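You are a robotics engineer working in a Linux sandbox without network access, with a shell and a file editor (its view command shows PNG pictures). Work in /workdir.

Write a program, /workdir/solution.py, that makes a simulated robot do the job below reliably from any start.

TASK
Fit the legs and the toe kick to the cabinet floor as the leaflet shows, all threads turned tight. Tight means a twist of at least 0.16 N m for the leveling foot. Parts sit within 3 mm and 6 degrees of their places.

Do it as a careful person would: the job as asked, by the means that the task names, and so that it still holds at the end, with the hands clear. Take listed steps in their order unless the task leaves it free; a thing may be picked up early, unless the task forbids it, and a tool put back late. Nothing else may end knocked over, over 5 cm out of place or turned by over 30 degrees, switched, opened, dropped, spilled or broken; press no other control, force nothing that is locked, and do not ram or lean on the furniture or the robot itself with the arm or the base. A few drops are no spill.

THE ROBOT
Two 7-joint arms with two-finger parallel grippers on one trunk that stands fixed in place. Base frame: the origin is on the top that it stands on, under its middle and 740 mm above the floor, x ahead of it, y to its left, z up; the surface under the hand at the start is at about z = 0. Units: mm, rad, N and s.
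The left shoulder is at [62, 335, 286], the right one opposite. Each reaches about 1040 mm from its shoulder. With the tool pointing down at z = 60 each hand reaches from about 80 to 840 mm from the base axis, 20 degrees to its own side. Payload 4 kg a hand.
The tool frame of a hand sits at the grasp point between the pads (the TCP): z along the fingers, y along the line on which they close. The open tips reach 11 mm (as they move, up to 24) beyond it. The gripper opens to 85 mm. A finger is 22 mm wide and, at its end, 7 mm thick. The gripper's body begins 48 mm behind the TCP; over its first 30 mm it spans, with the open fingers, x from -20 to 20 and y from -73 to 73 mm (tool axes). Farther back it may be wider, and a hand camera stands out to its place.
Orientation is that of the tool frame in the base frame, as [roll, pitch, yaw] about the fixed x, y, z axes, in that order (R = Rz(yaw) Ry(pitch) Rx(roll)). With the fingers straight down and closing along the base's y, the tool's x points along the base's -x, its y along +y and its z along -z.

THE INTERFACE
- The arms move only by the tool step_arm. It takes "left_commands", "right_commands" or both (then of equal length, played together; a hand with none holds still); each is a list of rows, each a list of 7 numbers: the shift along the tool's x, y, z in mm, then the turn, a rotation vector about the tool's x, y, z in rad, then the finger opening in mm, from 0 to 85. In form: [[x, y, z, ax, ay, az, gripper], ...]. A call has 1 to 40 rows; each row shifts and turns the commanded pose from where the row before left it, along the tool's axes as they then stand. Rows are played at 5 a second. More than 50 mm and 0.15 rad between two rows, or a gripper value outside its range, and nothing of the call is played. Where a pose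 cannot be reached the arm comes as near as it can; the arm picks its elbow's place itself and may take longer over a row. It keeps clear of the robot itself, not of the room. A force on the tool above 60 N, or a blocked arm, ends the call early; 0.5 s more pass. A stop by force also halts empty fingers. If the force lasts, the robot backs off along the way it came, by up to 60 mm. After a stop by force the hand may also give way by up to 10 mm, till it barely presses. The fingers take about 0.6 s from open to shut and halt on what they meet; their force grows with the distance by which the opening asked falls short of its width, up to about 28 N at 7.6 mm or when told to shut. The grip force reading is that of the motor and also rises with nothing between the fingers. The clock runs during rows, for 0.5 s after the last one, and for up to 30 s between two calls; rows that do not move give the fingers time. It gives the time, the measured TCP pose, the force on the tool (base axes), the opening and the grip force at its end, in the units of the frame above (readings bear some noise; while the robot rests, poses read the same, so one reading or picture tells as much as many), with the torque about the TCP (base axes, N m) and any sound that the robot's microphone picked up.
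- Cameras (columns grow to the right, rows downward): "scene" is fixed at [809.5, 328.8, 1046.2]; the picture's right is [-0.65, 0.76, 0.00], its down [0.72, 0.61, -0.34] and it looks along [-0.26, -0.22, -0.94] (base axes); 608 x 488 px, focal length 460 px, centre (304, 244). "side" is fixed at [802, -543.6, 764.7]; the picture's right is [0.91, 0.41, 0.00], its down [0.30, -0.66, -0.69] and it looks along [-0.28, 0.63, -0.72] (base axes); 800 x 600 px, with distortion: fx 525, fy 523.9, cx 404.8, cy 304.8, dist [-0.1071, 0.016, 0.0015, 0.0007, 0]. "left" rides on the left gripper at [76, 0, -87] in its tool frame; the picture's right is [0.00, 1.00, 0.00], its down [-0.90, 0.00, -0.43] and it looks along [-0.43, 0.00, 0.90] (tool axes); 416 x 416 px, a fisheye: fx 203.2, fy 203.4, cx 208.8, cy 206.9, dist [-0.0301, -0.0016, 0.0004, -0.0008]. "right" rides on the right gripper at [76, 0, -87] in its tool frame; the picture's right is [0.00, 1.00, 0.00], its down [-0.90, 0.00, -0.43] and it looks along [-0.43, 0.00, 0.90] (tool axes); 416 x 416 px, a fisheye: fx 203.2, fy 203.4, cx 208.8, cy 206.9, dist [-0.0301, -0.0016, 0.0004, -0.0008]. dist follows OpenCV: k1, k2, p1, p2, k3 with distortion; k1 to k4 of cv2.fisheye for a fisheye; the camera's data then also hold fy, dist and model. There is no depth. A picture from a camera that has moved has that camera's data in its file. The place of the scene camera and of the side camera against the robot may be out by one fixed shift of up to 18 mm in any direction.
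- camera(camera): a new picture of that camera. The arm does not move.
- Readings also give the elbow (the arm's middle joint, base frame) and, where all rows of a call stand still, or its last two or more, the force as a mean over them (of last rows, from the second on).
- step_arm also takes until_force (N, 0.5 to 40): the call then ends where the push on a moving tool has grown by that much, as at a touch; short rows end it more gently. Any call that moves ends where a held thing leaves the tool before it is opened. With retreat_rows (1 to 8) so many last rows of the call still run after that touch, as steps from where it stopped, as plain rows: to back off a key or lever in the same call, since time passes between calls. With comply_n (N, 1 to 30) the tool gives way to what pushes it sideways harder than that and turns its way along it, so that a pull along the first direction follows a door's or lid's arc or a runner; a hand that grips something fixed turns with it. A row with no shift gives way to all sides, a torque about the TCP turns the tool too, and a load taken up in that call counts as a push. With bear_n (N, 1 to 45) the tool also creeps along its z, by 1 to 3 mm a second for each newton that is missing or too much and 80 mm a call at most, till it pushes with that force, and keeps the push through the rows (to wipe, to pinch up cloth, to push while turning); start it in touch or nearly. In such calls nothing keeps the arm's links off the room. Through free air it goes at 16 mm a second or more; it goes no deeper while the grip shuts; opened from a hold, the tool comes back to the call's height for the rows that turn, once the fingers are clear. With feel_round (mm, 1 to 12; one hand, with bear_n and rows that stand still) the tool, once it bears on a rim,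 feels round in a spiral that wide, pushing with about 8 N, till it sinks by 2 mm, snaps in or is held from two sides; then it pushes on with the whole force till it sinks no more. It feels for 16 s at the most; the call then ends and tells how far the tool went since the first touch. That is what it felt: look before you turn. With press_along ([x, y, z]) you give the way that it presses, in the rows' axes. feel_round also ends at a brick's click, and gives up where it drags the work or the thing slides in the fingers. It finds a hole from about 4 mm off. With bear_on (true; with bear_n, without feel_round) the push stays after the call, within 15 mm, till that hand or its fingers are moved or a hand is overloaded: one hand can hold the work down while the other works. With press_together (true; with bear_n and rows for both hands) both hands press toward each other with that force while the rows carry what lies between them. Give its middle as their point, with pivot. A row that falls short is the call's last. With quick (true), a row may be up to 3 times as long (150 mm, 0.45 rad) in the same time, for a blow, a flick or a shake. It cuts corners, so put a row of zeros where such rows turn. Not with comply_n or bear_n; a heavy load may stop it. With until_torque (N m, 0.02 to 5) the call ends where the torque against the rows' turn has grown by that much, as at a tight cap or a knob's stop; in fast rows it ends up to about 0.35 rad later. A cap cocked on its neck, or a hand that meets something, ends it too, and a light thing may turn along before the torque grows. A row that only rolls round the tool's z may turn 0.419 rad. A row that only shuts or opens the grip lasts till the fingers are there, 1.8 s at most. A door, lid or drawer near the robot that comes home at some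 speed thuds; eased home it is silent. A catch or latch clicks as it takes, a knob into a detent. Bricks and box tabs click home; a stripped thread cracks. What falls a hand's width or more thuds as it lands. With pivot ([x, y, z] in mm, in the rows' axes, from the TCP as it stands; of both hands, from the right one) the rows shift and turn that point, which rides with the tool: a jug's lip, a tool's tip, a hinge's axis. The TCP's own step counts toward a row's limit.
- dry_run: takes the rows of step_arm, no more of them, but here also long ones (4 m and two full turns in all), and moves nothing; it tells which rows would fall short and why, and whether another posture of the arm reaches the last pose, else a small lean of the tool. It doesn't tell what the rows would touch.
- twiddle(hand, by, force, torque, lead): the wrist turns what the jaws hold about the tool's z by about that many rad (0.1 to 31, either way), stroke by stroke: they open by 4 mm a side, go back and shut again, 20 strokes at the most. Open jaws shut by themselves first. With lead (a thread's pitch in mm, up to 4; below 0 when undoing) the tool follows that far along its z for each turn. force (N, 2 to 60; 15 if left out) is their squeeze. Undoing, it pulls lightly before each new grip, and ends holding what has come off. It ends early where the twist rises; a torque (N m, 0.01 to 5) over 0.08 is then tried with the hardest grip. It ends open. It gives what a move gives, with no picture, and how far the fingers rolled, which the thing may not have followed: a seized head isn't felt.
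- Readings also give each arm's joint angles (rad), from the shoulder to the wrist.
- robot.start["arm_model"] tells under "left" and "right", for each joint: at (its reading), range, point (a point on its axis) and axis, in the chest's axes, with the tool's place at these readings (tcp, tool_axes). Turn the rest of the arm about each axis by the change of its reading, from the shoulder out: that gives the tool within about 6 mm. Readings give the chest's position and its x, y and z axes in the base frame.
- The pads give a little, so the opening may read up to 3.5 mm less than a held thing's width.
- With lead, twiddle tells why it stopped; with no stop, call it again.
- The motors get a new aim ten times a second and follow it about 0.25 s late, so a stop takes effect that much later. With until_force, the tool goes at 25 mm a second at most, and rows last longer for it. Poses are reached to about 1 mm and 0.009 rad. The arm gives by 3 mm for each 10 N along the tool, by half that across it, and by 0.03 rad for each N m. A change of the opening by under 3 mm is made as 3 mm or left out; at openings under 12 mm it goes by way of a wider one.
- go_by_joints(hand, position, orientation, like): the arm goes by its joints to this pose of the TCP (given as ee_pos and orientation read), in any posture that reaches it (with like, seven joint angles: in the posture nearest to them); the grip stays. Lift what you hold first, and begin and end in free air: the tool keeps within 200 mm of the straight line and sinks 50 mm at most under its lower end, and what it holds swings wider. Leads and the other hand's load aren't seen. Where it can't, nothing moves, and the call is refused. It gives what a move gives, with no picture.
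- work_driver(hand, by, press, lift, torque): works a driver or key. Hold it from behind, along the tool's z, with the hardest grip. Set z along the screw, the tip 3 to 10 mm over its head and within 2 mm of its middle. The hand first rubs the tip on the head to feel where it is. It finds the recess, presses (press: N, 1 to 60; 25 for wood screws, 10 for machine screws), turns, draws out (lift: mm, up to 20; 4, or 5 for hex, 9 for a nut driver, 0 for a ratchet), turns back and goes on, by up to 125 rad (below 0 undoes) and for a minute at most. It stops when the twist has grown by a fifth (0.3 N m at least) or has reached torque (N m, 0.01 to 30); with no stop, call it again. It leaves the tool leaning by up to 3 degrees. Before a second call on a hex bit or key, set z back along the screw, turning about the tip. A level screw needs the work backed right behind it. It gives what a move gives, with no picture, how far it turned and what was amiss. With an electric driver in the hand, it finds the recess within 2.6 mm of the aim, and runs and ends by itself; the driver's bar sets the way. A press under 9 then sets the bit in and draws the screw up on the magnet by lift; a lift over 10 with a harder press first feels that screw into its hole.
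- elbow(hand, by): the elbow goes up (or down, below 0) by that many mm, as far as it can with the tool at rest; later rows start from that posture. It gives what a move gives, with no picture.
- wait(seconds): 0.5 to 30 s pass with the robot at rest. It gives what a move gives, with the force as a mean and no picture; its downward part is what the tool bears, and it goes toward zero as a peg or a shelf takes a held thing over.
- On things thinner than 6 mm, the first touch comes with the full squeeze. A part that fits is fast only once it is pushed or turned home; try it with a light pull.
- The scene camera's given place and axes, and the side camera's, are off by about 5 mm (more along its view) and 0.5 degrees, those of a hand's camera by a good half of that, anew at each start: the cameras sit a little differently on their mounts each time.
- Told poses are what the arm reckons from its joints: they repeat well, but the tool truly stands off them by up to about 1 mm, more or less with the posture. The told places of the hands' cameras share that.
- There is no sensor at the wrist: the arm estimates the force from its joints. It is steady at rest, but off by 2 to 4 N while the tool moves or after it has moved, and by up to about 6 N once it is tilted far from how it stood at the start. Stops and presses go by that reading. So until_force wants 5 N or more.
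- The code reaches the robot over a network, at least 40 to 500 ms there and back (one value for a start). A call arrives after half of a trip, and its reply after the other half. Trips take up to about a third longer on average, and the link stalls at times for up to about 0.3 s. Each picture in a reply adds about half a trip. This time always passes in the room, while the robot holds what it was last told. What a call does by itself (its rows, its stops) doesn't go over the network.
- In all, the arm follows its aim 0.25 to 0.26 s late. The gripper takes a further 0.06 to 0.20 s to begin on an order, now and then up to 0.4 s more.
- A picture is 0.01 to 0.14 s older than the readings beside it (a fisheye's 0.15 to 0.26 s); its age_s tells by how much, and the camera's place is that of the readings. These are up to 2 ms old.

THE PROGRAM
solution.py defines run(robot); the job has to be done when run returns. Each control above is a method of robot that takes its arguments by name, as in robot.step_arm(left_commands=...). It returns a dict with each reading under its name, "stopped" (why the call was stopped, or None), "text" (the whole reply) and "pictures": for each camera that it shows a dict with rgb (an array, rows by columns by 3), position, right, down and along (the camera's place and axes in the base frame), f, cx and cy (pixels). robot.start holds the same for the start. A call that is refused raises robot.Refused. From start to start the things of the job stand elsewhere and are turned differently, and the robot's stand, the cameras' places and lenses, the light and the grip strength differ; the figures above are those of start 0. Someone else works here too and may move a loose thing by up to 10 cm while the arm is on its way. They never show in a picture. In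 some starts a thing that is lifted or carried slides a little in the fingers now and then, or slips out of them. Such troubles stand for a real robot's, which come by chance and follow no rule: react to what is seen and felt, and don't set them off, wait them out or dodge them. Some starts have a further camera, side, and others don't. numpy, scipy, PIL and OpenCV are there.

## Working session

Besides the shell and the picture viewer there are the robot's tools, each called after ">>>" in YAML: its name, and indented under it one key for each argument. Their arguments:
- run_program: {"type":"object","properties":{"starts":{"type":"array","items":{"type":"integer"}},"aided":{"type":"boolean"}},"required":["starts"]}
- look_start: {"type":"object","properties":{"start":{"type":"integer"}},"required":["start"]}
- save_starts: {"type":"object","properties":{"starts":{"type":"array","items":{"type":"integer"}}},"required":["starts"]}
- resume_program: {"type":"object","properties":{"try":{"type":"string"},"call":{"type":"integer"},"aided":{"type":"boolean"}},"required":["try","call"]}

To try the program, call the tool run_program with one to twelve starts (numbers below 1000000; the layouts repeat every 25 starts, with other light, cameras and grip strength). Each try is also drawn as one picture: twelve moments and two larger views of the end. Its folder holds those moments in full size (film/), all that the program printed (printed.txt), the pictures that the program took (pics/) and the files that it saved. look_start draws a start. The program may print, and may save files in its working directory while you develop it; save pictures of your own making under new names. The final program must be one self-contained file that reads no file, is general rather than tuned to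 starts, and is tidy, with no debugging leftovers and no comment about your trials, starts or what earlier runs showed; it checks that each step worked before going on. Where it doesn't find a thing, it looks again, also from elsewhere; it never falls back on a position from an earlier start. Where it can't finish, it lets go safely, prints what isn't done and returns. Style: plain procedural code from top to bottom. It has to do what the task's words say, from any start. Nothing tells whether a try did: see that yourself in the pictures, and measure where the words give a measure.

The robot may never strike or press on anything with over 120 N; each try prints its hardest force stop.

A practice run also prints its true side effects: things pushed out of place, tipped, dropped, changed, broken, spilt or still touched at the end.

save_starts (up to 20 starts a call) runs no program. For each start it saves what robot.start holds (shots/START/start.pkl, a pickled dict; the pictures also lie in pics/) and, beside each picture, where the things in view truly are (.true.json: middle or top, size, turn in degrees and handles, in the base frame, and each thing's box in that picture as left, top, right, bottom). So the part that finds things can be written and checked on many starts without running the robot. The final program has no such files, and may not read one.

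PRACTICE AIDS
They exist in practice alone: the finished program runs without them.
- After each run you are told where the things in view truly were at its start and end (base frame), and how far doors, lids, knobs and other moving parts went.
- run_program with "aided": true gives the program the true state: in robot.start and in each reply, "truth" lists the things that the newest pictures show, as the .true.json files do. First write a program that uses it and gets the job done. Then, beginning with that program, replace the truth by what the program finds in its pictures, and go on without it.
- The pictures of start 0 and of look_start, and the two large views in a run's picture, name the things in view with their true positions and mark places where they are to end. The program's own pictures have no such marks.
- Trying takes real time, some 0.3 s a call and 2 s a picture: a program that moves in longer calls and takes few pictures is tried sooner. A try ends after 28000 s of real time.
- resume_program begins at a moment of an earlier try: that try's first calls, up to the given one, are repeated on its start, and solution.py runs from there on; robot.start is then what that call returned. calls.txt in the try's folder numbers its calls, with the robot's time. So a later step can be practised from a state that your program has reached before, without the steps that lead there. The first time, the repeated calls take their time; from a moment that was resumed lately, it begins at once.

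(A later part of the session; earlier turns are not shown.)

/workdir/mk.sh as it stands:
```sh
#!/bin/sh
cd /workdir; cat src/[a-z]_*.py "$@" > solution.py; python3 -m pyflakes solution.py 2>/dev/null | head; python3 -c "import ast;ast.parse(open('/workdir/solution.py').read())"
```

```bash
cd /workdir; cat src/d_search.py src/e_motion.py
```

```text
# ---------------------------------------------------------------- searching the table

CELL = 5
TABLE = np.stack(np.meshgrid(np.arange(40, 801, CELL), np.arange(-680, 681, CELL), indexing="ij"), -1)


def off_table(places):
    return (places[..., 0] > 745) | (np.abs(places[..., 1]) > 620)


def border(half_x, half_y, out):
    return opening_rim(rectangle(-half_x - out, half_x + out, -half_y - out, half_y + out), 0)[:, 0, :2]


def leaflet_sides(height, half):
    return [(97 - height * 193 / 266, side * half) for side in (1, -1)]


# What a big thing looks like from above: map, height, points, weight.
TEMPLATES = {
    "floor": [("white", 18, border(130, 150, -8), 0.6), ("white", 18, border(130, 150, 8), -0.6),
              ("dark", 34, SOCKETS, 0.3), ("dark", 34, [(102, 105), (102, -105)], 0.15),
              ("dark", 34, [(-102, 105), (-102, -105)], -0.15)],
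    "rack": [("pale", 34, border(150, 130, -8), 1), ("pale", 34, border(150, 130, 8), -1),
             ("dark", 34, [(15, 0), (100, 0), (15, -85), (100, -85)], 0.4)],
    "stand": [("pale", 18, border(95, 100, -8), 1), ("pale", 18, border(95, 100, 8), -1),
              ("dark", 18, [(45, 45), (45, -45), (-45, 45), (-45, -45)], 0.4)],
    "leaflet": [("paper", 5, [(x, y) for y in range(-200, 201, 10)], weight)
                for x, weight in ((90, 0.4), (107, -0.4))]
    + [("paper", height, leaflet_sides(height, half), weight)
       for height in (18, 34, 60, 90, 130) for half, weight in ((205, 0.12), (218, -0.12))],
}


def layer(views, key, height, cells=TABLE):
    """A map of the level at that height: the mean of what the views show there."""
    points = np.dstack([cells, np.full(cells.shape[:2], height)]).astype(np.float32)
    total = weights = 0
    for view in views:
        pixels = project(view, points)
        offset = view["camera"][:3, 3] - points
        weight = sample(view["free"], pixels) * offset[..., 2] ** 2 / (offset * offset).sum(-1)
        total, weights = total + weight * sample(view[key], pixels), weights + weight
    return (total / np.maximum(weights, 1.2)).astype(np.float32)


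def find_big(kind, views, things=()):
    """The pose on the table at which a big thing's template fits best, and how well."""
    parts = TEMPLATES[kind] + [("taken", 0, 0.85 * SHAPES[kind]["edges"][::5, 0, :2], -3)]
    layers = {name: layer(views, *name) for name in {part[:2] for part in TEMPLATES[kind]}}
    layers["taken", 0] = np.any([off_table(TABLE)] + [
        distance_to(SHAPES[thing["kind"]], thing["pose"], np.dstack([TABLE, np.full(TABLE.shape[:2], 5)])) < 0
        for thing in things], axis=0).astype(np.float32)
    best, pose, half = -np.inf, None, 50
    for heading in range(0, 360, 3):
        turn, score = turned(Z, heading), 0
        for key, height, points, weight in parts:
            cells = np.round(np.array(points) @ turn[:2, :2].T / CELL).astype(int) + half
            kernel = np.zeros((2 * half + 1,) * 2, np.float32)
            np.add.at(kernel, tuple(cells.T), weight / len(cells))
            score = score + cv2.filter2D(layers[key, height], -1, kernel, borderType=cv2.BORDER_CONSTANT)
        if score.max() > best:
            best = score.max()
            pose = frame((*TABLE.reshape(-1, 2)[score.argmax()], 0)) @ turn
    pose, _ = fit("sockets" if kind == "floor" else kind, pose, views, [5, 5, 0.01, 0.01, 0.01, 2], things)
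    return pose, best


def top_below(things, place):
    """The height of the table, or of the flat thing, under a place."""
    return max([0] + [FLAT_TOPS[thing["kind"]] for thing in things if thing["kind"] in FLAT_TOPS
                      and distance_to(SHAPES[thing["kind"]], thing["pose"], [[*place[:2], 10]])[0] < -6])


def patches_at(views, things, place, half, key="dark"):
    """Small pictures round a place: +1 where the colour is seen, -1 where it is not, and 0 where
    the place is hidden or a known thing accounts for the colour."""
    size, patches = 80, []
    for view in views:
        towards = place - view["camera"][:3, 3]
        distance = np.linalg.norm(towards)
        camera = frame(view["camera"][:3, 3], swing(Z, towards / distance))
        focal = distance * size / (2 * half)
        spread = (np.dstack(np.meshgrid(np.arange(size), np.arange(size))) - size / 2 + 1e-3) / focal
        angle = np.linalg.norm(spread, axis=2, keepdims=True)
        points = apply(camera, distance * np.dstack([spread / angle * np.sin(angle), np.cos(angle)]))
        pixels = project(view, points)
        known = sample(view["free"], pixels)
        if known[30:50, 30:50].mean() < 0.3 or towards[2] > -0.45 * distance:
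            continue
        for thing in things:
            if thing["kind"] in TALL_THINGS:
                known *= entry_of_rays(SHAPES[thing["kind"]], thing["pose"], camera[:3, 3],
                                       points.reshape(-1, 3)).reshape(size, size) > 1
        patch = {"camera": camera, "focal": np.array([focal, focal]), "centre": size / 2,
                 "dist": np.zeros(4), "distance": distance}
        colour = sample(view[key], pixels)
        if key == "dark":
            explained = np.zeros((size, size), np.uint8)
            for thing in things:
                if thing["kind"] in DARK_PARTS:
                    paint(explained, patch, SHAPES[DARK_PARTS[thing["kind"]]], thing["pose"])
            known *= 1 - widened(explained, 1)
        patches.append(dict(patch, votes=(2 * colour - 1) * known, known=known))
    return sorted(patches, key=lambda patch: patch["distance"])[:8]


def votes_for(kind, pose, patches, lowest=0):
    """The votes under the thing's silhouettes, and the most that there could have been."""
    votes = known = 0
    for patch in patches:
        inside = paint(np.zeros(patch["votes"].shape, np.uint8), patch, SHAPES[kind], pose, lowest) > 0
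        votes, known = votes + patch["votes"][inside].sum(), known + patch["known"][inside].sum()
    return votes, known


def climb(kind, pose, patches, lowest, steps, freedoms=(0, 1, 5)):
    """Shifts and turns the thing, by ever smaller steps, for as long as it gains votes."""
    best, nudges = votes_for(kind, pose, patches, lowest)[0], np.eye(6)[list(freedoms)]
    for step in steps:
        for _ in range(5):
            before = best
            for nudge in np.vstack([nudges, -nudges]) * step:
                middle = apply(pose, SHAPES[kind]["middle"])
                tried = (frame(middle + nudge[:3], nudge[3:] / SHAPES[kind]["radius"])
                         @ frame(-middle) @ pose)
                votes = votes_for(kind, tried, patches, lowest)[0]
                if votes > best and apply(tried, SHAPES[kind]["hull"])[:, 2].min() > -3:
                    best, pose = votes, tried
            if best == before:
                break
    return best, pose


def resting(kind, place, top, heading, tilt, roll=0):
    """The pose of a part that rests on a level, with its middle over the place."""
    shape = SHAPES[kind]
    pose = (turned(Z, heading) @ turned(Y if kind == "board" else X, tilt) @ turned(Z, roll)
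            @ frame(-shape["middle"]))
    return frame((*place[:2], top - apply(pose, shape["hull"])[:, 2].min())) @ pose


def turned_like(pose, other):
    """The pose, turned about its own axis as the other one is."""
    return pose @ turned(Z, yaw_of(inverse(pose) @ other))


def refine(kind, pose, views, things, slack=(3, 3, 3, 6, 6, 12), about=None, reaches=(5, 4, 3, 2.5, 2.5)):
    """Fits a part to its edges, trying the turns about its axis that look alike from afar."""
    if kind == "board":
        return fit(kind, pose, views, np.minimum(slack, (9, 9, 9, 0.2, 0.2, 1.5)), things, about, reaches)
    pose, _ = fit(kind, pose, views, slack, things, about, reaches[:2])
    tries = [(*fit(kind, pose @ turned(Z, angle), views, slack, things, about, reaches[2:]), angle)
             for angle in LIKE_TURNS.get(kind, [0])]
    pose, matched, _ = max(tries, key=lambda tried: tried[1] + 0.02 * (tried[2] == 0))
    for stand in things:        # its square holes hide a tenon, but they also tell how it is turned
        if ((kind, stand["kind"]) == ("tube", "stand") and tilt_of(pose) < 10
                and distance_to(SHAPES["stand"], stand["pose"], apply(pose, [(0, 0, 6)]))[0] < -4):
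            pose = turned_like(pose, stand["pose"])
    return pose, matched


def alike(kind, first, second, limit=5):
    """Whether two poses put a part in the same place, whatever a round one's turn about its axis."""
    marks = [(0, 0, 0), (0, 0, 30)] + [(30, 0, 0)] * (kind in ("ring", "board"))
    return np.linalg.norm(apply(first, marks) - apply(second, marks), axis=1).max() < limit


def identify_on_leg(kind, tube, views, things):
    """The ring round a fitted tube, or the foot in it, if close views show one."""
    tries = [fit(kind, frame((*tube["pose"][:2, 3], height)) @ turned(Z, heading) @ turned(Y, tilt), views,
                 (1.5, 1.5, 6, 5, 5, 8), things, reaches=(8, 5, 3, 2.5))
             for (height, tilt), heading in itertools.product(*ON_LEG[kind])]
    pose, matched = max(tries, key=lambda tried: tried[1])
    return {"kind": kind, "pose": pose} if matched > 0.45 else None


def identify(place, kinds, views, things):
    """The part that best explains the dark patch, or the board's orange one, at a place, or None."""
    patches = patches_at(views, things, place, *((230, "orange") if "board" in kinds else (75, "dark")))
    if len(patches) < 2:
        return None
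    top, found = top_below(things, place), []
    for kind in kinds:
        for tilt, sunk, odds in RESTS[kind]:
            headings = range(0, 360, 10) if kind in ("ring", "board") or tilt % 180 else [0]
            poses = [resting(kind, place, top - sunk, heading, tilt) for heading in headings if top >= sunk]
            for first in range(0, len(poses), 6):
                pose = max(poses[first:first + 6], key=lambda pose: votes_for(kind, pose, patches[:5], top)[0])
                found.append((*climb(kind, pose, patches, top, (8, 4, 2)), kind, odds))
    found.sort(key=lambda item: -item[0] * item[3])
    found = [item for rank, item in enumerate(found)
             if not any(item[2] == other[2] and alike(item[2], item[1], other[1]) for other in found[:rank])]
    found = found[:6] + [(*climb(kind, pose, patches, top, (6, 3, 1.5), range(6)), kind, 0.75)
                         for _, pose, kind, _ in found[:2]]
    best, near = None, sorted(views, key=lambda view: np.linalg.norm(view["camera"][:3, 3] - place))[:8]
    for votes, pose, kind, odds in found:
        if votes < max(0.7 * found[0][0], 150):
            continue
        pose, matched = refine(kind, pose, near, things)
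        votes, known = votes_for(kind, pose, patches, top)
        merit = votes * (0.3 + matched) * odds
        if best is None or merit > best["merit"]:
            best = {"kind": kind, "pose": pose, "merit": merit, "matched": matched,
                    "purity": votes / max(known, 1)}
    return best


def lumps(views, things, cells, key="dark", radius=35):
    """The middles of lumps of a colour that no known thing accounts for, strongest first."""
    heights = np.arange(10, 115 if key == "orange" else 90, 12)
    volume = np.dstack([layer(views, key, height, cells) for height in heights])
    points = np.concatenate(np.broadcast_arrays(cells[:, :, None], heights[:, None] * [1, 1]), -1)[..., :3]
    for thing in things:
        near = np.linalg.norm(points - thing["pose"][:3, 3], axis=-1) < 2 * SHAPES[thing["kind"]]["radius"]
        near &= volume > 0.1
        volume[near] *= distance_to(SHAPES[thing["kind"]], thing["pose"], points[near]) > (
            8 if thing["kind"] not in ("rack", "stand") else 0)
    volume = np.clip(volume - 0.35, 0, 1)
    smooth = ndimage.gaussian_filter(volume.sum(2), 2)
    spots = []
    for cell in np.argwhere((smooth == ndimage.maximum_filter(smooth, radius // 5)) & (smooth > 0.3)):
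        place = points[cell[0], cell[1], 0]
        for _ in range(3):
            weights = volume * (apart(points, place) < radius)
            place = np.tensordot(weights, points, 3) / weights.sum()
        spots.append((smooth[tuple(cell)], place))
    return [place for _, place in sorted(spots, key=lambda spot: -spot[0])]


# ---------------------------------------------------------------- the arms

UPPER_ARM, FOREARM, WRIST_BEHIND = 420.9, 314.3, 309.5
SIDE = {"left": 1, "right": -1}


def pointing_down(place, heading=0.0, lean=0.0):
    """A tool pose with the camera towards the heading; a lean raises the camera's side."""
    return frame(place) @ turned(Z, heading) @ turned(X, 180) @ turned(Y, lean)


def tool_pose(job, hand):
    pose = frame(job["last"][hand + "_ee_pos"])
    pose[:3, :3] = Rotation.from_euler("xyz", job["last"][hand + "_orientation"]).as_matrix()
    return pose


def joints_of(job, hand):
    return np.array(job["last"][hand + "_joint angles"], float)


def arm_of(start, hand):
    told = start["arm_model"][hand]
    chest = frame(start["chest position"])
    chest[:3, :3] = np.array(start["chest axes"]).T
    tool = frame(told["tcp"])
    tool[:3, :3] = Rotation.from_matrix(np.array(told["tool_axes"]).T).as_matrix()
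    points = apply(chest, told["point"])
    return {"at": np.array(told["at"]), "range": np.array(told["range"]), "tool": chest @ tool,
            "points": points, "axes": unit(np.array(told["axis"]) @ chest[:3, :3].T),
            "shoulder": np.r_[points[0, :2], points[1, 2]]}


def forward(arm, joints):
    """The tool's pose at these joint angles."""
    pose = np.eye(4)
    for point, axis, angle in zip(arm["points"], arm["axes"], joints - arm["at"]):
        pose = pose @ frame(point, axis * angle) @ frame(-point)
    return pose @ arm["tool"]


def posture(arm, poses):
    """The joint angles for tool poses, with the elbow straight above the line to the wrist."""
    def dot(a, b):
        return (a * b).sum(-1)

    along, across = poses[..., :3, 2], -poses[..., :3, 1]
    wrist = poses[..., :3, 3] - WRIST_BEHIND * along - arm["shoulder"]
    span, out = np.linalg.norm(wrist, axis=-1), unit(wrist * (1, 1, 0))
    rise = np.arcsin(wrist[..., 2] / span) + np.arccos(
        np.clip((UPPER_ARM ** 2 + span ** 2 - FOREARM ** 2) / (2 * UPPER_ARM * span), -1, 1))
    upper = np.cos(rise)[..., None] * out + np.sin(rise)[..., None] * Z
    fore, elbow_axis = unit(wrist - UPPER_ARM * upper), np.cross(Z, out)
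    hinge = unit(np.cross(fore, along))
    side = np.sign(arm["shoulder"][1])
    return np.stack([-side * np.arctan2(out[..., 1], out[..., 0]), np.pi / 2 - rise, 0 * rise,
                     np.arccos(dot(upper, fore).clip(-1, 1)),
                     side * np.arctan2(dot(hinge, np.cross(fore, elbow_axis)), dot(hinge, elbow_axis)),
                     np.arccos(dot(fore, along).clip(-1, 1)),
                     side * np.arctan2(dot(across, np.cross(along, hinge)), dot(across, hinge))], axis=-1)


def strain(arm, poses):
    """How hard each pose is for the arm: 0 with ease, infinite near a stop or a singular posture."""
    angles = posture(arm, poses)
    angles[..., [0, 4, 6]] = np.abs(angles[..., [0, 4, 6]])
    shares = np.array([(angles[..., joint] - easy) / (limit - easy) for joint, easy, limit in (
        (0, 0.8, 1.3), (1, 0.3, 0.1), (3, 0.9, 0.45), (3, 2.1, 2.42), (4, 0.7, 1.5),
        (5, 0.7, 0.35), (5, 1.7, 1.92), (6, 1.2, 2.7))]).clip(0)
    return np.where(shares.max(0) < 1, (shares ** 2).sum(0), np.inf)


def line(start, end, step):
    """Evenly spaced poses from start to end."""
    shift, turn = end[:3, 3] - start[:3, 3], rotation_vector(end @ inverse(start))
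    count = int(max(np.linalg.norm(shift) / step, np.linalg.norm(turn) / 0.12)) + 1
    return [frame(start[:3, 3] + shift * share, turn * share) @ frame(-start[:3, 3]) @ start
            for share in np.arange(1, count + 1) / count]


def order(job, control, **arguments):
    """Gives the robot an order. Returns why it was refused or stopped early, or None."""
    try:
        job["last"] = getattr(job["robot"], control)(**arguments)
    except job["robot"].Refused as refusal:
        return f"refused: {refusal}"
    return job["last"]["stopped"]


def play(job, hand, poses, opening=None, **options):
    """Moves the tool through the poses. Returns why it stopped early, or None."""
    if opening is not None:
        job["opening"][hand] = float(opening)
    before, rows, stop = tool_pose(job, hand), [], None
    for pose in poses:
        step = inverse(before) @ pose
        rows.append([*step[:3, 3].tolist(), *rotation_vector(step).tolist(), job["opening"][hand]])
        before = pose
    for first in range(0, len(rows), 40):
        stop = stop or order(job, "step_arm", **{hand + "_commands": rows[first:first + 40]}, **options)
    return stop


def move(job, hand, goal, opening=None, step=30, **options):
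    """A straight move."""
    return play(job, hand, line(tool_pose(job, hand), goal, step) + ([] if options else [goal]),
                opening, **options)


def swing_to(job, hand, goal, halvings=2):
    """A move by the joints, through free air; in halves if it is refused. Returns why it failed, or None."""
    arm = job["arms"][hand]
    stop = order(job, "go_by_joints", hand=hand, position=goal[:3, 3].tolist(), like=posture(arm, goal).tolist(),
                 orientation=Rotation.from_matrix(goal[:3, :3]).as_euler("xyz").tolist())
    if halvings and (stop or "").startswith("refused"):
        halfway = forward(arm, (joints_of(job, hand) + posture(arm, goal)) / 2)
        return swing_to(job, hand, halfway, halvings - 1) or swing_to(job, hand, goal, halvings - 1)
    return stop
```

```bash
cd /workdir; cat src/f_plans.py src/g_looks.py
```

```text
# ---------------------------------------------------------------- planning

APPROACH = 60           # the straight last stretch to a grip, and the first one away from it
ABOVE_ALL = 150         # no part of the job stands as high as this
PARKING = (480, 420, 290)       # where the left hand waits; the right one mirrors it
LEANS = (0, 10, 20, *range(30, 181, 15))
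# Ways to grip: the point between the pads, the width there, the camera's headings round the part,
# how far the finger tips may reach past that point (the farther, the firmer), and a cost.
HOLDS = {"tube": [((0, 0, 74), 32, range(0, 360, 15), (17, 12, 7, 3), 0),
                  ((0, 0, 42), 32, range(0, 360, 15), (8, 3), 1.5)],
         "foot": [((0, 0, 35), 47.5, range(15, 360, 30), (9, 4.5, 2), 0),
                  ((0, 0, 13), 19, range(0, 360, 15), (9, 5), 1)],
         "ring": [((0, 0, 10), 41, (0, 180), (7, 4), 0), ((7.5, 0, 10), 56, (90, 270), (6.5, 4), 1),
                  ((39, 0, 14), 30, (0, 180), (4,), 7)],
         "board": [((0, 0, 67), 12, (90, 270), (19,), 0)]}
RESTING_TILTS = {"tube": [[0], [90]], "ring": [[0], [90]], "foot": [[0], [61, 90], [180]], "board": []}
# How far above its seat a part first meets what takes it.
TRAVEL_IN = {"tube": 22, "ring": 68, "foot": 16, "board": 100}
SHOVE = 40              # how far a part that cannot be gripped is pushed


def shifted(poses, shift):
    poses = np.array(poses)
    poses[..., :3, 3] += shift
    return poses


def at_height(pose, height):
    return shifted(pose, Z * (height - pose[2, 3]))


def backed(poses, distance):
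    """Tool poses drawn back along the fingers."""
    return shifted(poses, -distance * poses[..., :3, 2])


def obstacles(job, hand, *left_out):
    other = HANDS[1 - HANDS.index(hand)]
    return ([thing for thing in job["things"] if not any(thing is out for out in left_out)]
            + [{"kind": "gripper", "pose": tool_pose(job, other)}])


def room(tool, opening, things, load=None):
    """How near the gripper, and the part that it holds, come to the table or a thing; 30 at most."""
    points = gripper_shape(int(opening))["points"]
    if load is not None:
        points = np.vstack([points, apply(load["held"], SHAPES[load["kind"]]["edges"][::3, 0])])
    points = apply(tool, points)
    least = min(30, points[:, 2].min())
    for thing in things:
        shape = SHAPES[thing["kind"]]
        near = np.linalg.norm(points - apply(thing["pose"], shape["middle"]), axis=1) < shape["radius"] + 30
        if near.any():
            least = min(least, distance_to(shape, thing["pose"], points[near]).min())
    return least


def raised(arm, pose, height, slope=0.3):
    """The pose lifted towards a height, as far as the arm gets with ease. A stretched arm gets
    higher if it also comes nearer, with this slope."""
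    inward = unit((arm["shoulder"] - pose[:3, 3]) * (1, 1, 0))
    poses = np.array([shifted(pose, up * way) for up in np.linspace(0, max(0, height - pose[2, 3]), 8)
                      for way in (Z + slope * inward, Z)])
    return poses[max([0, *np.nonzero(np.isfinite(strain(arm, poses)))[0]])]


def routes(job, hand, goal, opening, load=None):
    """Free ways to a goal: the poses between which the arm goes by its joints, high enough for it."""
    arm, start, things = job["arms"][hand], tool_pose(job, hand), obstacles(job, hand, load)
    hangs = 30 if load is None else SHAPES[load["kind"]]["radius"] * (2 if load["kind"] != "board" else 0.6)
    heights = [ABOVE_ALL + hangs + extra for extra in (0, 40, -30, 90)]
    if apart(goal[:3, 3], start[:3, 3]) < 130:
        heights = [0, max(start[2, 3], goal[2, 3]) + 30] + heights
    hub = pointing_down((480, SIDE[hand] * 250, 240))
    margin = min(16, max(room(raised(arm, start, height), opening, things, load) for height in heights)) - 1
    for between, slope, height in itertools.product(([], [hub]), (0, 0.3), heights):
        corners = [raised(arm, pose, height, slope) for pose in [start, *between, goal]]
        joints = posture(arm, np.array(corners))
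        joints[0] += joints_of(job, hand) - posture(arm, start)
        swept = (forward(arm, angles) for first, last in zip(joints, joints[1:])
                 for angles in np.linspace(first, last, int(np.abs(last - first).max() / 0.07) + 2))
        if (all(room(pose, opening, things, load) > margin for pose in swept)
                and all(room(pose, opening, things, load) > min(5, room(end, opening, things, load) - 1)
                        for end, corner in ((start, corners[0]), (goal, corners[-1]))
                        for pose in line(end, corner, 20))):
            yield corners


def viewpoints(job, hand, place, taken, part=None):
    """Tool poses from which the camera sees a place, best first, and not as the taken views do."""
    arm, things, start = job["arms"][hand], obstacles(job, hand), tool_pose(job, hand)
    options = list(itertools.product(range(0, 360, 20), (-30, -15, 0, 15, 30, 45), (115, 170)))
    poses = np.array([pointing_down(place, heading, lean) @ frame((0, 0, -distance))
                      for heading, lean, distance in options])
    eyes = poses[:, :3, :3] @ np.array([76, 0, -87]) + poses[:, :3, 3]
    costs = (strain(arm, poses) + [abs(lean + 10) / 40 + distance / 150 for _, lean, distance in options]
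             + np.linalg.norm(poses[:, :3, :3] - start[:3, :3], axis=(1, 2)) / 4)
    for view in taken:
        costs += np.clip(unit(eyes - place) @ unit(view["camera"][:3, 3] - place) - 0.8, 0, 1) * 20
    screens = [(SHAPES[thing["kind"]], thing["pose"]) for thing in things
               if thing is not part or thing["kind"] == "board"]
    for index in np.argsort(costs)[:np.isfinite(costs).sum()]:
        if room(poses[index], 85, things) > 20 and all(
                entry_of_rays(shape, pose, eyes[index], place[None])[0] > 0.95 for shape, pose in screens):
            yield poses[index]


@functools.lru_cache(maxsize=None)
def grips_of(kind):
    """All grips on a kind of part: the tool in the part's frame, the width, and a cost."""
    grips = []
    for point, width, headings, depths, cost in HOLDS[kind]:
        for heading, depth, lean in itertools.product(headings, depths, {*LEANS, *(-a for a in LEANS)}):
            end_on = max(0, 1 - abs(lean - 25) / 22) if kind == "tube" else 0
            grips.append((pointing_down(point, heading, lean) @ frame((0, 0, depth - finger_tip(width))),
                          width, 0.6 * (1 - depth / depths[0]) + 1.5 * end_on + cost))
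    return [np.array(column) for column in zip(*grips)]


def hover_over(tools, kind):
    """From where the camera sees both the held part and the place that takes it."""
    aside = 30 + 70 * tools[..., 2:3, 0].clip(0)        # a lean brings the camera over the part
    return shifted(tools, Z * (TRAVEL_IN[kind] + 35) - aside * unit(tools[..., :3, 0] * (1, 1, 0)))


def lean_cost(tools, most):
    leans = np.degrees(np.arccos(np.clip(-tools[..., 2, 2], -1, 1)))
    return np.where(leans < most, leans / 45 + (leans / 45) ** 2, np.inf)


def reach_cost(job, hand, *tools):
    """The most strain in poses that the hand takes in turn, which keep off where the other one waits."""
    waiting = np.multiply(PARKING, (1, -SIDE[hand], 1))
    return np.where(apart(tools[0][..., :3, 3], waiting) > 170,
                    np.max([strain(job["arms"][hand], poses) for poses in tools], axis=0), np.inf)


def free_opening(tool, width, part, things, margin):
    """The widest fitting opening with which the fingers can come to a grip and leave it, or None.

    With the part in them they have to pass straight up or down, with this margin.
    """
    if room(tool, width, things) < 1.4 or any(room(shifted(tool, Z * up), width, things) < margin
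                                              for up in (20, 45, 75)):
        return None
    for opening in (width + 24, width + 12):
        if all(room(backed(tool, back), opening, things) > 1.4 + back / 15
               and room(backed(tool, back), opening, [part]) > 1 for back in (0, 15, 35, APPROACH)):
            return opening
    return None


def plans(job, part, goals, start=None):
    """Ways to bring a part from its place, or a start, to one of the goals, best first.

    A goal is a pose and the cost of going on from there, which is nothing for a seat.
    """
    kind, things, options = part["kind"], others(job, part), []
    start = part["pose"] if start is None else start
    ends, end_costs = np.array([pose for pose, _ in goals]), np.array([cost for _, cost in goals])
    steep = np.isfinite(lean_cost(start @ grips_of(kind)[0], 62))
    grips, widths, grip_costs = (column[steep] for column in grips_of(kind))
    takes, puts = start @ grips, ends[None] @ grips[:, None]
    put_costs = end_costs + 1.5 * lean_cost(puts, np.where(end_costs > 0, 62, 52))
    for hand in HANDS:
        costs = (grip_costs + lean_cost(takes, 62) + max(0, -SIDE[hand] * start[1, 3]) / 80
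                 + reach_cost(job, hand, takes, backed(takes, APPROACH), shifted(takes, Z * 80)))
        pairs = np.nonzero(np.isfinite(costs[:, None] + put_costs))
        totals = costs[pairs[0]] + put_costs[pairs] + reach_cost(
            job, hand, puts[pairs], backed(puts[pairs], APPROACH), hover_over(puts[pairs], kind))
        options += [(total, hand, grip, end) for total, grip, end in zip(totals, *pairs) if total < np.inf]
    openings = {}
    for cost, hand, grip, end in sorted(options):
        take, put, width = takes[grip], puts[grip, end], widths[grip]
        if grip not in openings:
            openings[grip] = free_opening(take, width, dict(part, pose=start), things, 1.4)
        release = openings[grip] and free_opening(put, width, dict(part, pose=ends[end]), things,
                                                  9 if end_costs[end] else 2.5)
        if release:
            yield {"hand": hand, "grip": grips[grip], "width": width, "opening": openings[grip],
                   "release": release, "goal": ends[end], "cost": cost}


def seat_of(job, kind, socket):
    """Where a part belongs. A foot's seat is where it stands in the bore, before it is turned."""
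    floor = job["floor"]["pose"]
    if kind == "board":
        return floor @ frame((115.3, 0, PANEL_TOP))
    return floor @ frame((*SOCKETS[socket], {"tube": PANEL_TOP, "ring": SOCKET_TOP, "foot": 92}[kind]))


def seat_goals(job, kind, socket):
    turns = {"tube": range(0, 360, 90), "foot": range(0, 360, 15)}.get(kind, [0])
    return [(seat_of(job, kind, socket) @ turned(Z, angle), 0) for angle in turns]


def rest_goals(job, part, tilts, onward):
    """Free places to set a part down with such tilts, from which it can go on to an onward goal."""
    kind, goals, roll = part["kind"], [], np.degrees(np.arctan2(*part["pose"][2, :2]))
    places = [apply(job["floor"]["pose"], (x, 0, PANEL_TOP)) for x in (0, -70, 70)]
    if any(tilts):
        places += [(x, y, 0) for x in (440, 500, 560, 620) for y in range(-495, 496, 55)]
    for place, heading, tilt in itertools.product(places, range(0, 360, 30), tilts):
        pose = resting(kind, place, place[2], heading, tilt, roll)
        points = apply(pose, SHAPES[kind]["edges"][:, 0])
        if all(distance_to(SHAPES[thing["kind"]], thing["pose"], points).min() > 12
               for thing in others(job, part) if not (place[2] and thing is job["floor"])):
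            goals += [(pose, 0.1 + plan["cost"] + 0.6 * (not place[2]))
                      for plan in itertools.islice(plans(job, part, onward, pose), 1)]
    return goals


def cheapest(goals, tilts, count):
    """The best goals of each tilt."""
    goals = sorted(goals, key=lambda goal: goal[1])
    return [goal for tilt in tilts for goal in [g for g in goals if abs(tilt_of(g[0]) - tilt) < 1][:count]]


def stages(job, part, socket):
    """Goals for a part: its seat, and then rests upright, lying and upside down, each a step farther."""
    onward = seat_goals(job, part["kind"], socket)
    yield onward
    for tilts in RESTING_TILTS[part["kind"]]:
        goals = rest_goals(job, part, tilts, onward)
        onward = onward + cheapest(goals, tilts, 36 // len(tilts))
        if any(tilts) and tilt_of(part["pose"]) > 150:      # it can be laid down on any of its sides
            goals = [(pose @ turned(Z, angle), cost) for pose, cost in cheapest(goals, tilts, 30)
                     for angle in range(0, 360, 30)]
        yield goals


def shoves(job, part):
    """Pushes with shut fingers that bring a part into the open, best first: hand, tool pose, shift."""
    things, middle = others(job, part), middle_of(part)
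    level = top_below(things, middle)
    body = apply(part["pose"], SHAPES[part["kind"]]["edges"][::3, 0]) + (0, 0, 4)
    around = np.array([(*(middle[:2] + offset), level + 8) for radius in (25, 45, 65) for offset in circle(radius)])

    def blocked(points):
        return sum((distance_to(SHAPES[thing["kind"]], thing["pose"], points) < 0).sum() for thing in things)

    for way in sorted(np.c_[circle(1), np.zeros(24)],
                      key=lambda way: blocked(around + way * SHOVE) + job["random"].uniform(0, 8)):
        end = middle + way * SHOVE
        if (end[0] > 660 or abs(end[1]) > 520 or top_below(things, end) != level
                or any(blocked(body + way * SHOVE * share) for share in (0.5, 1))):
            continue
        for height, heading in itertools.product((5, 14, 23), range(0, 360, 30)):
            over = pointing_down((*middle[:2], level + height + finger_tip(0)), heading)
            tool = next(tool for tool in (shifted(over, -way * back) for back in itertools.count(15, 3))
                        if room(tool, 0, [part]) > 4)
            path = np.array([shifted(tool, way * (SHOVE + 5) * share + Z * up)
                             for share in (0, 0.3, 0.6, 1) for up in (0, 25, APPROACH)])
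            hand = min(HANDS, key=lambda hand: reach_cost(job, hand, path).max())
            if np.isfinite(reach_cost(job, hand, path).max()) and all(room(pose, 0, things) > 2 for pose in path):
                yield hand, tool, way * (SHOVE + 5)


# ---------------------------------------------------------------- getting about and looking

NEEDED = {"tube": 4, "ring": 2, "foot": 4, "board": 1}
# Place and heading of the left hand for the pictures of the table; the right one mirrors them.
SURVEY = [(590, 480, 270, 90), (380, 430, 230, 100), (440, 290, 270, 90), (620, 290, 270, 90),
          (590, 120, 270, 90), (400, 130, 270, 90), (350, -10, 270, 90), (540, -20, 270, 90),
          (390, 210, 270, -90), (560, 440, 270, -90)]
# The same, from the floor's middle, for the pictures that tell how the camera sits.
FLOOR_VIEWS = [(0, 100, 190, -90), (0, -10, 130, -90), (-60, 0, 130, 0), (0, 10, 130, 90), (-80, 60, 200, 0)]


def others(job, *left_out):
    return [thing for thing in job["things"] if not any(thing is out for out in left_out)]


def middle_of(part):
    return apply(part["pose"], SHAPES[part["kind"]]["middle"])


def nearer_hand(part):
    return "left" if middle_of(part)[1] > 0 else "right"


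def loose(job, kind):
    return [part for part in job["things"] if part["kind"] == kind and "socket" not in part]


def fitted(job, kind, socket):
    return next((part for part in job["things"] if part["kind"] == kind and part.get("socket") == socket), None)


def missing_kinds(job):
    return [kind for kind, count in NEEDED.items() if sum(t["kind"] == kind for t in job["things"]) < count]


def look(job, hand):
    picture = job["robot"].camera(camera=hand)["pictures"][hand]
    view = view_of(picture, hand, tool_pose(job, hand), job["last"][hand + "_grip_width"])
    return develop(job, view) if hand in job["wood"] else view


def set_fingers(job, hand, opening):
    return play(job, hand, [tool_pose(job, hand)], opening)


def travel(job, hand, goal, opening=None, load=None):
    """Takes the tool to a goal on a free way. Returns why it failed, or None."""
    opening = job["opening"][hand] if opening is None else opening
    widest = job["last"][hand + "_grip_width"] if load else max(opening, job["opening"][hand])
    stop = "no free way"
    for refusals in range(3):
        corners = next(itertools.islice(routes(job, hand, goal, widest, load), refusals, None), None)
        if corners is None:
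            break
        stop = None
        if corners[0][2, 3] > tool_pose(job, hand)[2, 3] + 3:
            stop = move(job, hand, corners[0], opening)
        elif opening != job["opening"][hand]:
            stop = set_fingers(job, hand, opening)
        for corner in corners[1:]:
            stop = stop or swing_to(job, hand, corner)
        if corners[-1][2, 3] > goal[2, 3] + 1:
            stop = stop or move(job, hand, goal)
        if not (stop or "").startswith("refused"):
            break
    if not stop and np.linalg.norm((tool_pose(job, hand) - goal)[:3, 3]) > 8:
        stop = "fell short"
    return stop


def park(job, hand):
    """Takes the hand up and to its own side, out of the other's way."""
    goal = pointing_down(np.multiply(PARKING, (1, SIDE[hand], 1)))
    if np.abs(tool_pose(job, hand) - goal).max() > 10 and travel(job, hand, goal, 85):
        move(job, hand, raised(job["arms"][hand], tool_pose(job, hand), PARKING[2]))
        swing_to(job, hand, goal)


def work_with(job, hand):
    park(job, HANDS[1 - HANDS.index(hand)])


def tour(job, hand, stations, origin=(0, 0, 0), load=None):
    """Pictures from a list of places and headings, as far as the hand gets to them."""
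    poses = [pointing_down(np.add(origin, (x, SIDE[hand] * y, z)), SIDE[hand] * heading)
             for x, y, z, heading in stations]
    return [look(job, hand) for pose in poses
            if np.isfinite(strain(job["arms"][hand], pose)) and not travel(job, hand, pose, load=load)]


def look_at(job, hand, place, views, part=None):
    """Adds to the views one of the place from a new side."""
    for pose in itertools.islice(viewpoints(job, hand, np.array(place), views, part), 3):
        if not travel(job, hand, pose):
            return views + [look(job, hand)]
    return views


def shift_floor(job, pose):
    """Gives the floor a new pose; what is fitted to it goes along."""
    change = frame(pose[:3, 3] * (1, 1, 0)) @ turned(Z, yaw_of(pose)) @ inverse(job["floor"]["pose"])
    for thing in job["things"]:
        if thing is job["floor"] or "socket" in thing:
            thing["pose"] = change @ thing["pose"]


def check_floor(job, views):
    """Updates the floor's pose from close views. False if it is not where it was."""
    pose, matched = fit("sockets", job["floor"]["pose"], views, (3, 3, 0.01, 0.01, 0.01, 1),
                        others(job, job["floor"]), reaches=(7, 5, 3, 2.5, 2.5))
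    if matched > 0.35:
        shift_floor(job, pose)
    return matched > 0.35


def find_floor(job, views):
    pose, quality = find_big("floor", views, others(job, job["floor"]))
    if quality > 0.5:
        shift_floor(job, pose)
    return quality > 0.5


def follow_floor(job, hand, view, load=None):
    """Checks the floor in a close view. If it is not there, finds it anew and returns False."""
    if check_floor(job, [view]):
        return True
    find_floor(job, tour(job, hand, SURVEY[2:9], load=load) or [view])
    return False


def find_parts(job, views, cells):
    """Adds the missing parts that the views show over these cells of the table, and returns them."""
    added = []
    for group, key, radius in ((["board"], "orange", 200), (["tube", "ring", "foot"], "dark", 35)):
        for place in lumps(views, job["things"], cells, key, radius) if set(group) & {*missing_kinds(job)} else []:
            kinds = [kind for kind in missing_kinds(job) if kind in group]
            if kinds and all(np.linalg.norm(middle_of(part) - place) > 25 for part in added):
                part = identify(place, kinds, views, job["things"])
                if (part and part["purity"] > 0.3 and (part["matched"] > 0.3 or key == "orange")
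                        and not off_table(middle_of(part))):
                    added.append(part)
                    job["things"].append(part)
    return added


def search_legs(job, place=(0, 0, 0), radius=np.inf):
    """Looks for missing rings and feet on the fitted tubes near a place."""
    for kind, tube in itertools.product(ON_LEG, [fitted(job, "tube", socket) for socket in range(4)]):
        if not tube or kind not in missing_kinds(job) or apart(middle_of(tube), place) > radius:
            continue
        if all(apart(middle_of(tube), middle_of(thing)) > 15 for thing in job["things"] if thing["kind"] == kind):
            hand, views = nearer_hand(tube), []
            work_with(job, hand)
            for _ in range(3):
                views = look_at(job, hand, middle_of(tube), views, tube)
            part = views and identify_on_leg(kind, tube, views, job["things"])
            if part:
                job["things"].append({**part, "seen by": hand})


def calibrate_cameras(job, views):
    """Measures the cameras' colours and how they sit. False if the floor is not to be seen."""
    for hand in HANDS:
        job["wood"][hand] = wood_colour([view for view in views if view["hand"] == hand])
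    if not find_floor(job, [develop(job, view) for view in views]):
        return False
    for hand in HANDS[::-1]:
        work_with(job, hand)
        close = tour(job, hand, FLOOR_VIEWS, job["floor"]["pose"][:3, 3])
        own = close + [develop(job, view) for view in views if view["hand"] == hand]
        mount = job["mounts"][hand]
        if calibrate(job, hand, job["floor"]["pose"], own)[1] < 0.45:
            job["mounts"][hand] = mount
            return False
    return True


def survey(job):
    """Looks over the whole table and finds everything anew that is not fitted."""
    views, aside = [], job["random"].uniform(-30, 30, 3) * job["calibrated"]
    for hand in HANDS:
        work_with(job, hand)
        views += tour(job, hand, SURVEY, aside)
    if any(sum(view["hand"] == hand for view in views) < 4 for hand in HANDS):
        return
    job["calibrated"] = job["calibrated"] or calibrate_cameras(job, views)
    before = job["things"]
    job["things"] = [thing for thing in before if thing["kind"] in ("arm base", "floor") or "socket" in thing]
    floor_seen = find_floor(job, [develop(job, view) for view in views])
    for kind in ("rack", "stand", "leaflet"):
        pose, quality = find_big(kind, views, job["things"])
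        job["things"] += ([{"kind": kind, "pose": pose}] if quality > 0.4
                          else [thing for thing in before if thing["kind"] == kind])
    if floor_seen:
        find_parts(job, views, TABLE)
        search_legs(job)


def search_near(job, hand, part, views=()):
    """Forgets where a part was, and looks for it round that place, then all over the table.

    If it has moved untouched, other things may have moved too.
    """
    missing, accounted_for = missing_kinds(job), part.get("touched")
    job["things"], place, views = others(job, part), middle_of(part), list(views)
    for _ in range(4 - len(views)):
        views = look_at(job, hand, (*place[:2], 70), views)
    first = np.clip((place[:2] - TABLE[0, 0]) // CELL - 40, 0, None).astype(int)
    cells = TABLE[first[0]:first[0] + 81, first[1]:first[1] + 81]
    for found in find_parts(job, views, cells) if views and cells.size else []:
        found["failures"] = part.get("failures", 0)
        if apart(middle_of(found), place) < 25:
            accounted_for = True
            if found["kind"] != "board":
                found["seen by"] = hand
    search_legs(job, place, 70)
    if set(missing_kinds(job)) - set(missing) or not accounted_for:
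        survey(job)


def inspect(job, hand, part):
    """Measures a loose part from close by, or finds where it has gone."""
    work_with(job, hand)
    views = []
    for mark in (MARKS[part["kind"]] * 2)[:2]:
        views = look_at(job, hand, apply(part["pose"], mark), views, part)
    pose, matched = refine(part["kind"], part["pose"], views, others(job, part)) if views else (None, 0)
    if matched > (0.45 if part["kind"] == "board" else 0.6):
        part["pose"], part["seen by"] = pose, hand
    else:
        search_near(job, hand, part, views)
```

```bash
cd /workdir; cat dev/wrap.py; cat dev/ev.sh dev/lg.sh; ls runs; ls runs/* | head -50
```

```text
# ======================================================================== development wrapper
import pickle as _pk, time as _tm, traceback as _tb
np.set_printoptions(precision=2, suppress=True, linewidth=200)
_NM={'cabinet floor':'floor','foot rack':'rack','leg stand':'stand','cabinet leg leaflet':'leaflet','toe kick board':'board','leg tube':'tube','leveling foot':'foot','toe kick ring':'ring'}
_S={'t':0,'truth':None,'depth':0,'n':0,'log':None,'rec':None,'job':None}
def _log(*a):
    _S['log'].write('[%6.1f #%d] '%(_S['t'],_S['n'])+'  '*_S['depth']+' '.join(str(x) for x in a)+'\n'); _S['log'].flush()
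def _ps(P): return '(%.1f %.1f %.1f|y%.1f t%.1f)'%(*P[:3,3],yaw_of(P),tilt_of(P))
def _vs_truth(kind,P):
    T=[o for o in (_S['truth'] or []) if _NM[o['name']]=={'sockets':'floor','hooks':'board','held ring':'ring'}.get(kind,kind)]
    if not T: return ''
    m=apply(P,SHAPES[{'sockets':'floor','hooks':'board','held ring':'ring'}.get(kind,kind)]['middle']); o=min(T,key=lambda o:np.linalg.norm(m-o['centre'])); per={'tube':90,'foot':30}.get(kind,360)
    return ' err%s dyaw %.1f truetilt %s'%((m-o['centre']).round(1),(yaw_of(P)+90-o['yaw']+per/2)%per-per/2,o.get('tilt'))
def _fmt(x):
    if isinstance(x,np.ndarray) and x.shape==(4,4): return _ps(x)
    if isinstance(x,dict):
        if 'robot' in x: _S['job']=x; return ''
        if 'grip' in x: return 'plan<%s w%.0f o%.0f cost%.1f lean%.0f>'%(x['hand'],x['width'],x['opening'],x['cost'],180-tilt_of(x['grip']))
        if 'kind' in x: return x['kind']+_ps(x['pose'])+(' m%.2f p%.2f'%(x['matched'],x['purity']) if 'matched' in x and _S.get('infit')==0 and _S.pop('full',0) else '')
        if 'rgb' in x: return 'view'
    if isinstance(x,(list,tuple)): return '['+' '.join(_fmt(y) for y in x)+']' if len(x)<5 else '[%d]'%len(x)
    if isinstance(x,(float,np.floating)): return '%.2f'%x
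    if callable(x): return 'fn'
    return str(x) if not isinstance(x,np.ndarray) or x.size<8 else 'arr'
def _trace(name,enter=True):
    f=globals()[name]
    def g(*a,**k):
        s=' '.join(_fmt(x) for x in a)
        if enter: _log('>',name,s)
        _S['depth']+=1
        try: r=f(*a,**k)
        finally: _S['depth']-=1
        if not enter or r is not None: _log('<',name,'' if enter else s,'=>',_fmt(r))
        return r
    globals()[name]=g
def _tracefit(name):
    f=globals()[name]
    def g(kind,pose,views,*a,**k):
        _S['infit']=_S.get('infit',0)+1
        try: r=f(kind,pose,views,*a,**k)
        finally: _S['infit']-=1
        if not _S['infit']: _log(name,kind,len(views),_ps(r[0]),'m%.2f'%r[1],'d',(r[0]-pose)[:3,3].round(1),_vs_truth(kind,r[0]))
        return r
    globals()[name]=g
def _traceid():
    f=identify
    def g(place,kinds,*a):
        _S['infit']=_S.get('infit',0)+1
        try: r=f(place,kinds,*a)
        finally: _S['infit']-=1
        _S['full']=1; _log('identify',place.round(),_fmt(r),_vs_truth(r['kind'],r['pose']) if r else ''); return r
    globals()['identify']=g
for _n in ('survey','search_near','inspect','take','insert','push_in','confirm','lay_down','set_down','tighten','hang_board','fit_part','calibrate_cameras','shove','turn_home','search_legs'): _trace(_n)
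for _n in ('lower','push_home','measure_in_hand','choose','calibrate','find_big'): _trace(_n,False)
_tracefit('fit'); _tracefit('refine'); _traceid()
_travel=travel
def travel(job,hand,goal,*a,**k):
    r=_travel(job,hand,goal,*a,**k)
    if r: _log('TRAVEL FAILED',hand,_ps(goal),r)
    return r
class _Robot:
    def __init__(s,r): s.r=r; s.start=r.start; s.Refused=r.Refused; _pk.dump(r.start,_S['rec'])
    def __getattr__(s,name):
        def call(**k):
            _S['n']+=1
            try: r=getattr(s.r,name)(**k)
            except s.Refused as e:
                _log('REFUSED',name,e); _pk.dump((name,k,str(e)),_S['rec']); raise
            _pk.dump((name,k,r),_S['rec']); _S['rec'].flush()
            if name=='camera': _S['truth']=r.get('truth')
            t0=_S['t']; _S['t']=r.get('time',_S['t'])
            if name!='camera':
                h=k.get('hand') or ('left' if 'left_commands' in k else 'right')
                extra=[l for l in r['text'].split('\n') if l and not l.startswith(('left_','right_','chest','time','left joints','right joints'))]
                opts={a:b for a,b in k.items() if a in('until_force','feel_round','bear_n','by')}
                if r['stopped'] or extra or 'feel_round' in k or _S.get('verbose'):
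                    extra=[l.split('; the commanded')[0].replace('the force on the tool changed by as much as was asked','TOUCH') for l in extra]; _log('  *',name,h,opts,'p',np.array(r[h+'_ee_pos']),'F',np.array(r[h+'_force']),'w',r[h+'_grip_width'],'dt%.1f'%(_S['t']-t0),*extra)
            return r
        return call
_run=run
def run(robot):
    _S['log']=open('log.txt','w'); _S['rec']=open('rec.pkl','wb')
    try: _run(_Robot(robot))
    except SystemExit: pass
    except Exception: _log(_tb.format_exc()); print(_tb.format_exc()[-900:])
    print('time',_S['t'],'calls',_S['n'],'cpu',round(_tm.process_time()))
import os as _os
def _dumpjob(job):
    _pk.dump({k:v for k,v in job.items() if k!='robot'},open('job_%d.pkl'%_S['n'],'wb'))
def _saving(name):
    f=globals()[name]
    def g(job,*a,**k):
        if name=='hang_board': job['dev']=a
        _dumpjob(job); return f(job,*a,**k)
    globals()[name]=g
for _n in ('fit_part','tighten','hang_board'): _saving(_n)
_prepare=prepare
def prepare(robot):
    if robot.start.get('time',0)<1: return _prepare(robot)
    def gap(f):
        l=_pk.load(open(f,'rb'))['last']; return sum(np.abs(np.subtract(l[k],robot.start[k])).sum() for k in ('left_ee_pos','right_ee_pos'))+abs(l['time']-robot.start['time'])/10
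    f=min(['/workdir/runs/'+x for x in open('/workdir/dev/resume.txt').read().split()],key=gap); job=_pk.load(open(f,'rb')); job['robot']=robot; print('resume',f,round(gap(f),1))
    _S['n']=int(f.split('job_')[1][:-4]); _S['t']=robot.start['time']
    if 'experiment' in globals(): experiment(job); job['calibrated']=False
    return job
def _traceleg():
    f=identify_on_leg
    def g(kind,tube,*a):
        _S['infit']=_S.get('infit',0)+1; R=[]; f0=globals()['fit']
        def spy(*a,**k): r=f0(*a,**k); R.append(r); return r
        globals()['fit']=spy
        try: r=f(kind,tube,*a)
        finally: _S['infit']-=1; globals()['fit']=f0
        P,m=max(R,key=lambda r:r[1]); _log('on_leg',kind,tube['socket'],_ps(P),'m%.2f'%m,_vs_truth(kind,P)); return r
    globals()['identify_on_leg']=g
_traceleg()
#!/bin/sh
# notable events of runs
for d in /workdir/runs/$1_*; do echo "== $(basename $d)"; grep -E "left the tool|REFUSED|TRAVEL FAILED|< take => False|< insert => False|< confirm => False|hang_board => False|> survey|> search_near|> lay_down|> set_down|thud|crack|Traceback" $d/log.txt | sed 's/  */ /g; s/; the commanded.*//' | grep -v "TRAVEL FAILED.*left the tool" | tail -n +2 | cut -c1-${2:-110} | head -${3:-14}; done
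#!/bin/sh
# lg.sh run from_t to_t [width]
awk -v a=$2 -v b=$3 '{t=substr($0,2,6)+0} t>=a&&t<=b' /workdir/runs/*$1/log.txt | grep -v "find_big\|fit rack\|fit stand\|fit leaflet\|> push_in\|< measure_in\|> confirm\|> insert\|> take\|fit sockets.* m0\.[5-9]" | sed 's/truetilt/tt/; s/step_arm //; s/stopped in row/row/; s/ (\(left\|right\) hand)//; s/< lower.*) \([0-9] [0-9]* =>\)/lower \1/; s/  */ /g; s/\[ /[/g' | cut -c1-${4:-170}
004_start0
005_start0
006_start0
007_start2
008_start7
009_start13
009_start9
010_start13
012_start26
013_start28
013_start29
013_start39
013_start44
013_start46
013_start49
014_start26
015_start25
016_start25
017_start25
017_start26
017_start27
017_start30
017_start31
017_start32
018_start27
019_start27
020_start27
021_start27
022_start25
022_start26
022_start28
022_start33
022_start34
022_start36
022_start39
022_start43
022_start44
022_start45
022_start49
022_start52
023_start26
023_start27
023_start34
023_start36
023_start39
023_start44
023_start45
023_start49
024_start26
024_start27
024_start28
024_start30
024_start32
024_start33
024_start39
024_start45
025_start100
025_start101
025_start102
025_start103
025_start104
025_start105
025_start106
025_start107
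025_start108
025_start109
025_start110
025_start111
026_start109
027_start109
028_start110
029_start104
runs/004_start0:
calls.txt
film.png
leaf_all.pkl
leaf_all.png
leaf_l0.pkl
leaf_l0.png
leaf_l1.pkl
leaf_l1.png
leaf_l2.pkl
leaf_l2.png
leaf_u0.pkl
leaf_u0.png
leaf_u1.pkl
leaf_u1.png
leaf_u2.pkl
leaf_u2.png
leaf_u3.pkl
leaf_u3.png
printed.txt
scene_clear.pkl
scene_clear.png
side_clear.pkl
side_clear.png
solution.py

runs/005_start0:
board0.pkl
board0.png
board1.pkl
board1.png
board2.pkl
board2.png
board3.pkl
board3.png
board4.pkl
board4.png
board5.pkl
board5.png
calls.txt
film.png
foot0.pkl
foot0.png
leaf_00.pkl
leaf_00.png
leaf_01.pkl
leaf_01.png
leaf_02.pkl
leaf_02.png
leaf_03.pkl
```

```bash
cd /workdir; ./mk.sh dev/wrap.py; wc -l solution.py; df -h /workdir | tail -1; du -sh runs
```

```text
1915 solution.py
/dev/vda        252G  1.9G   80G   3% /
365M	runs
```

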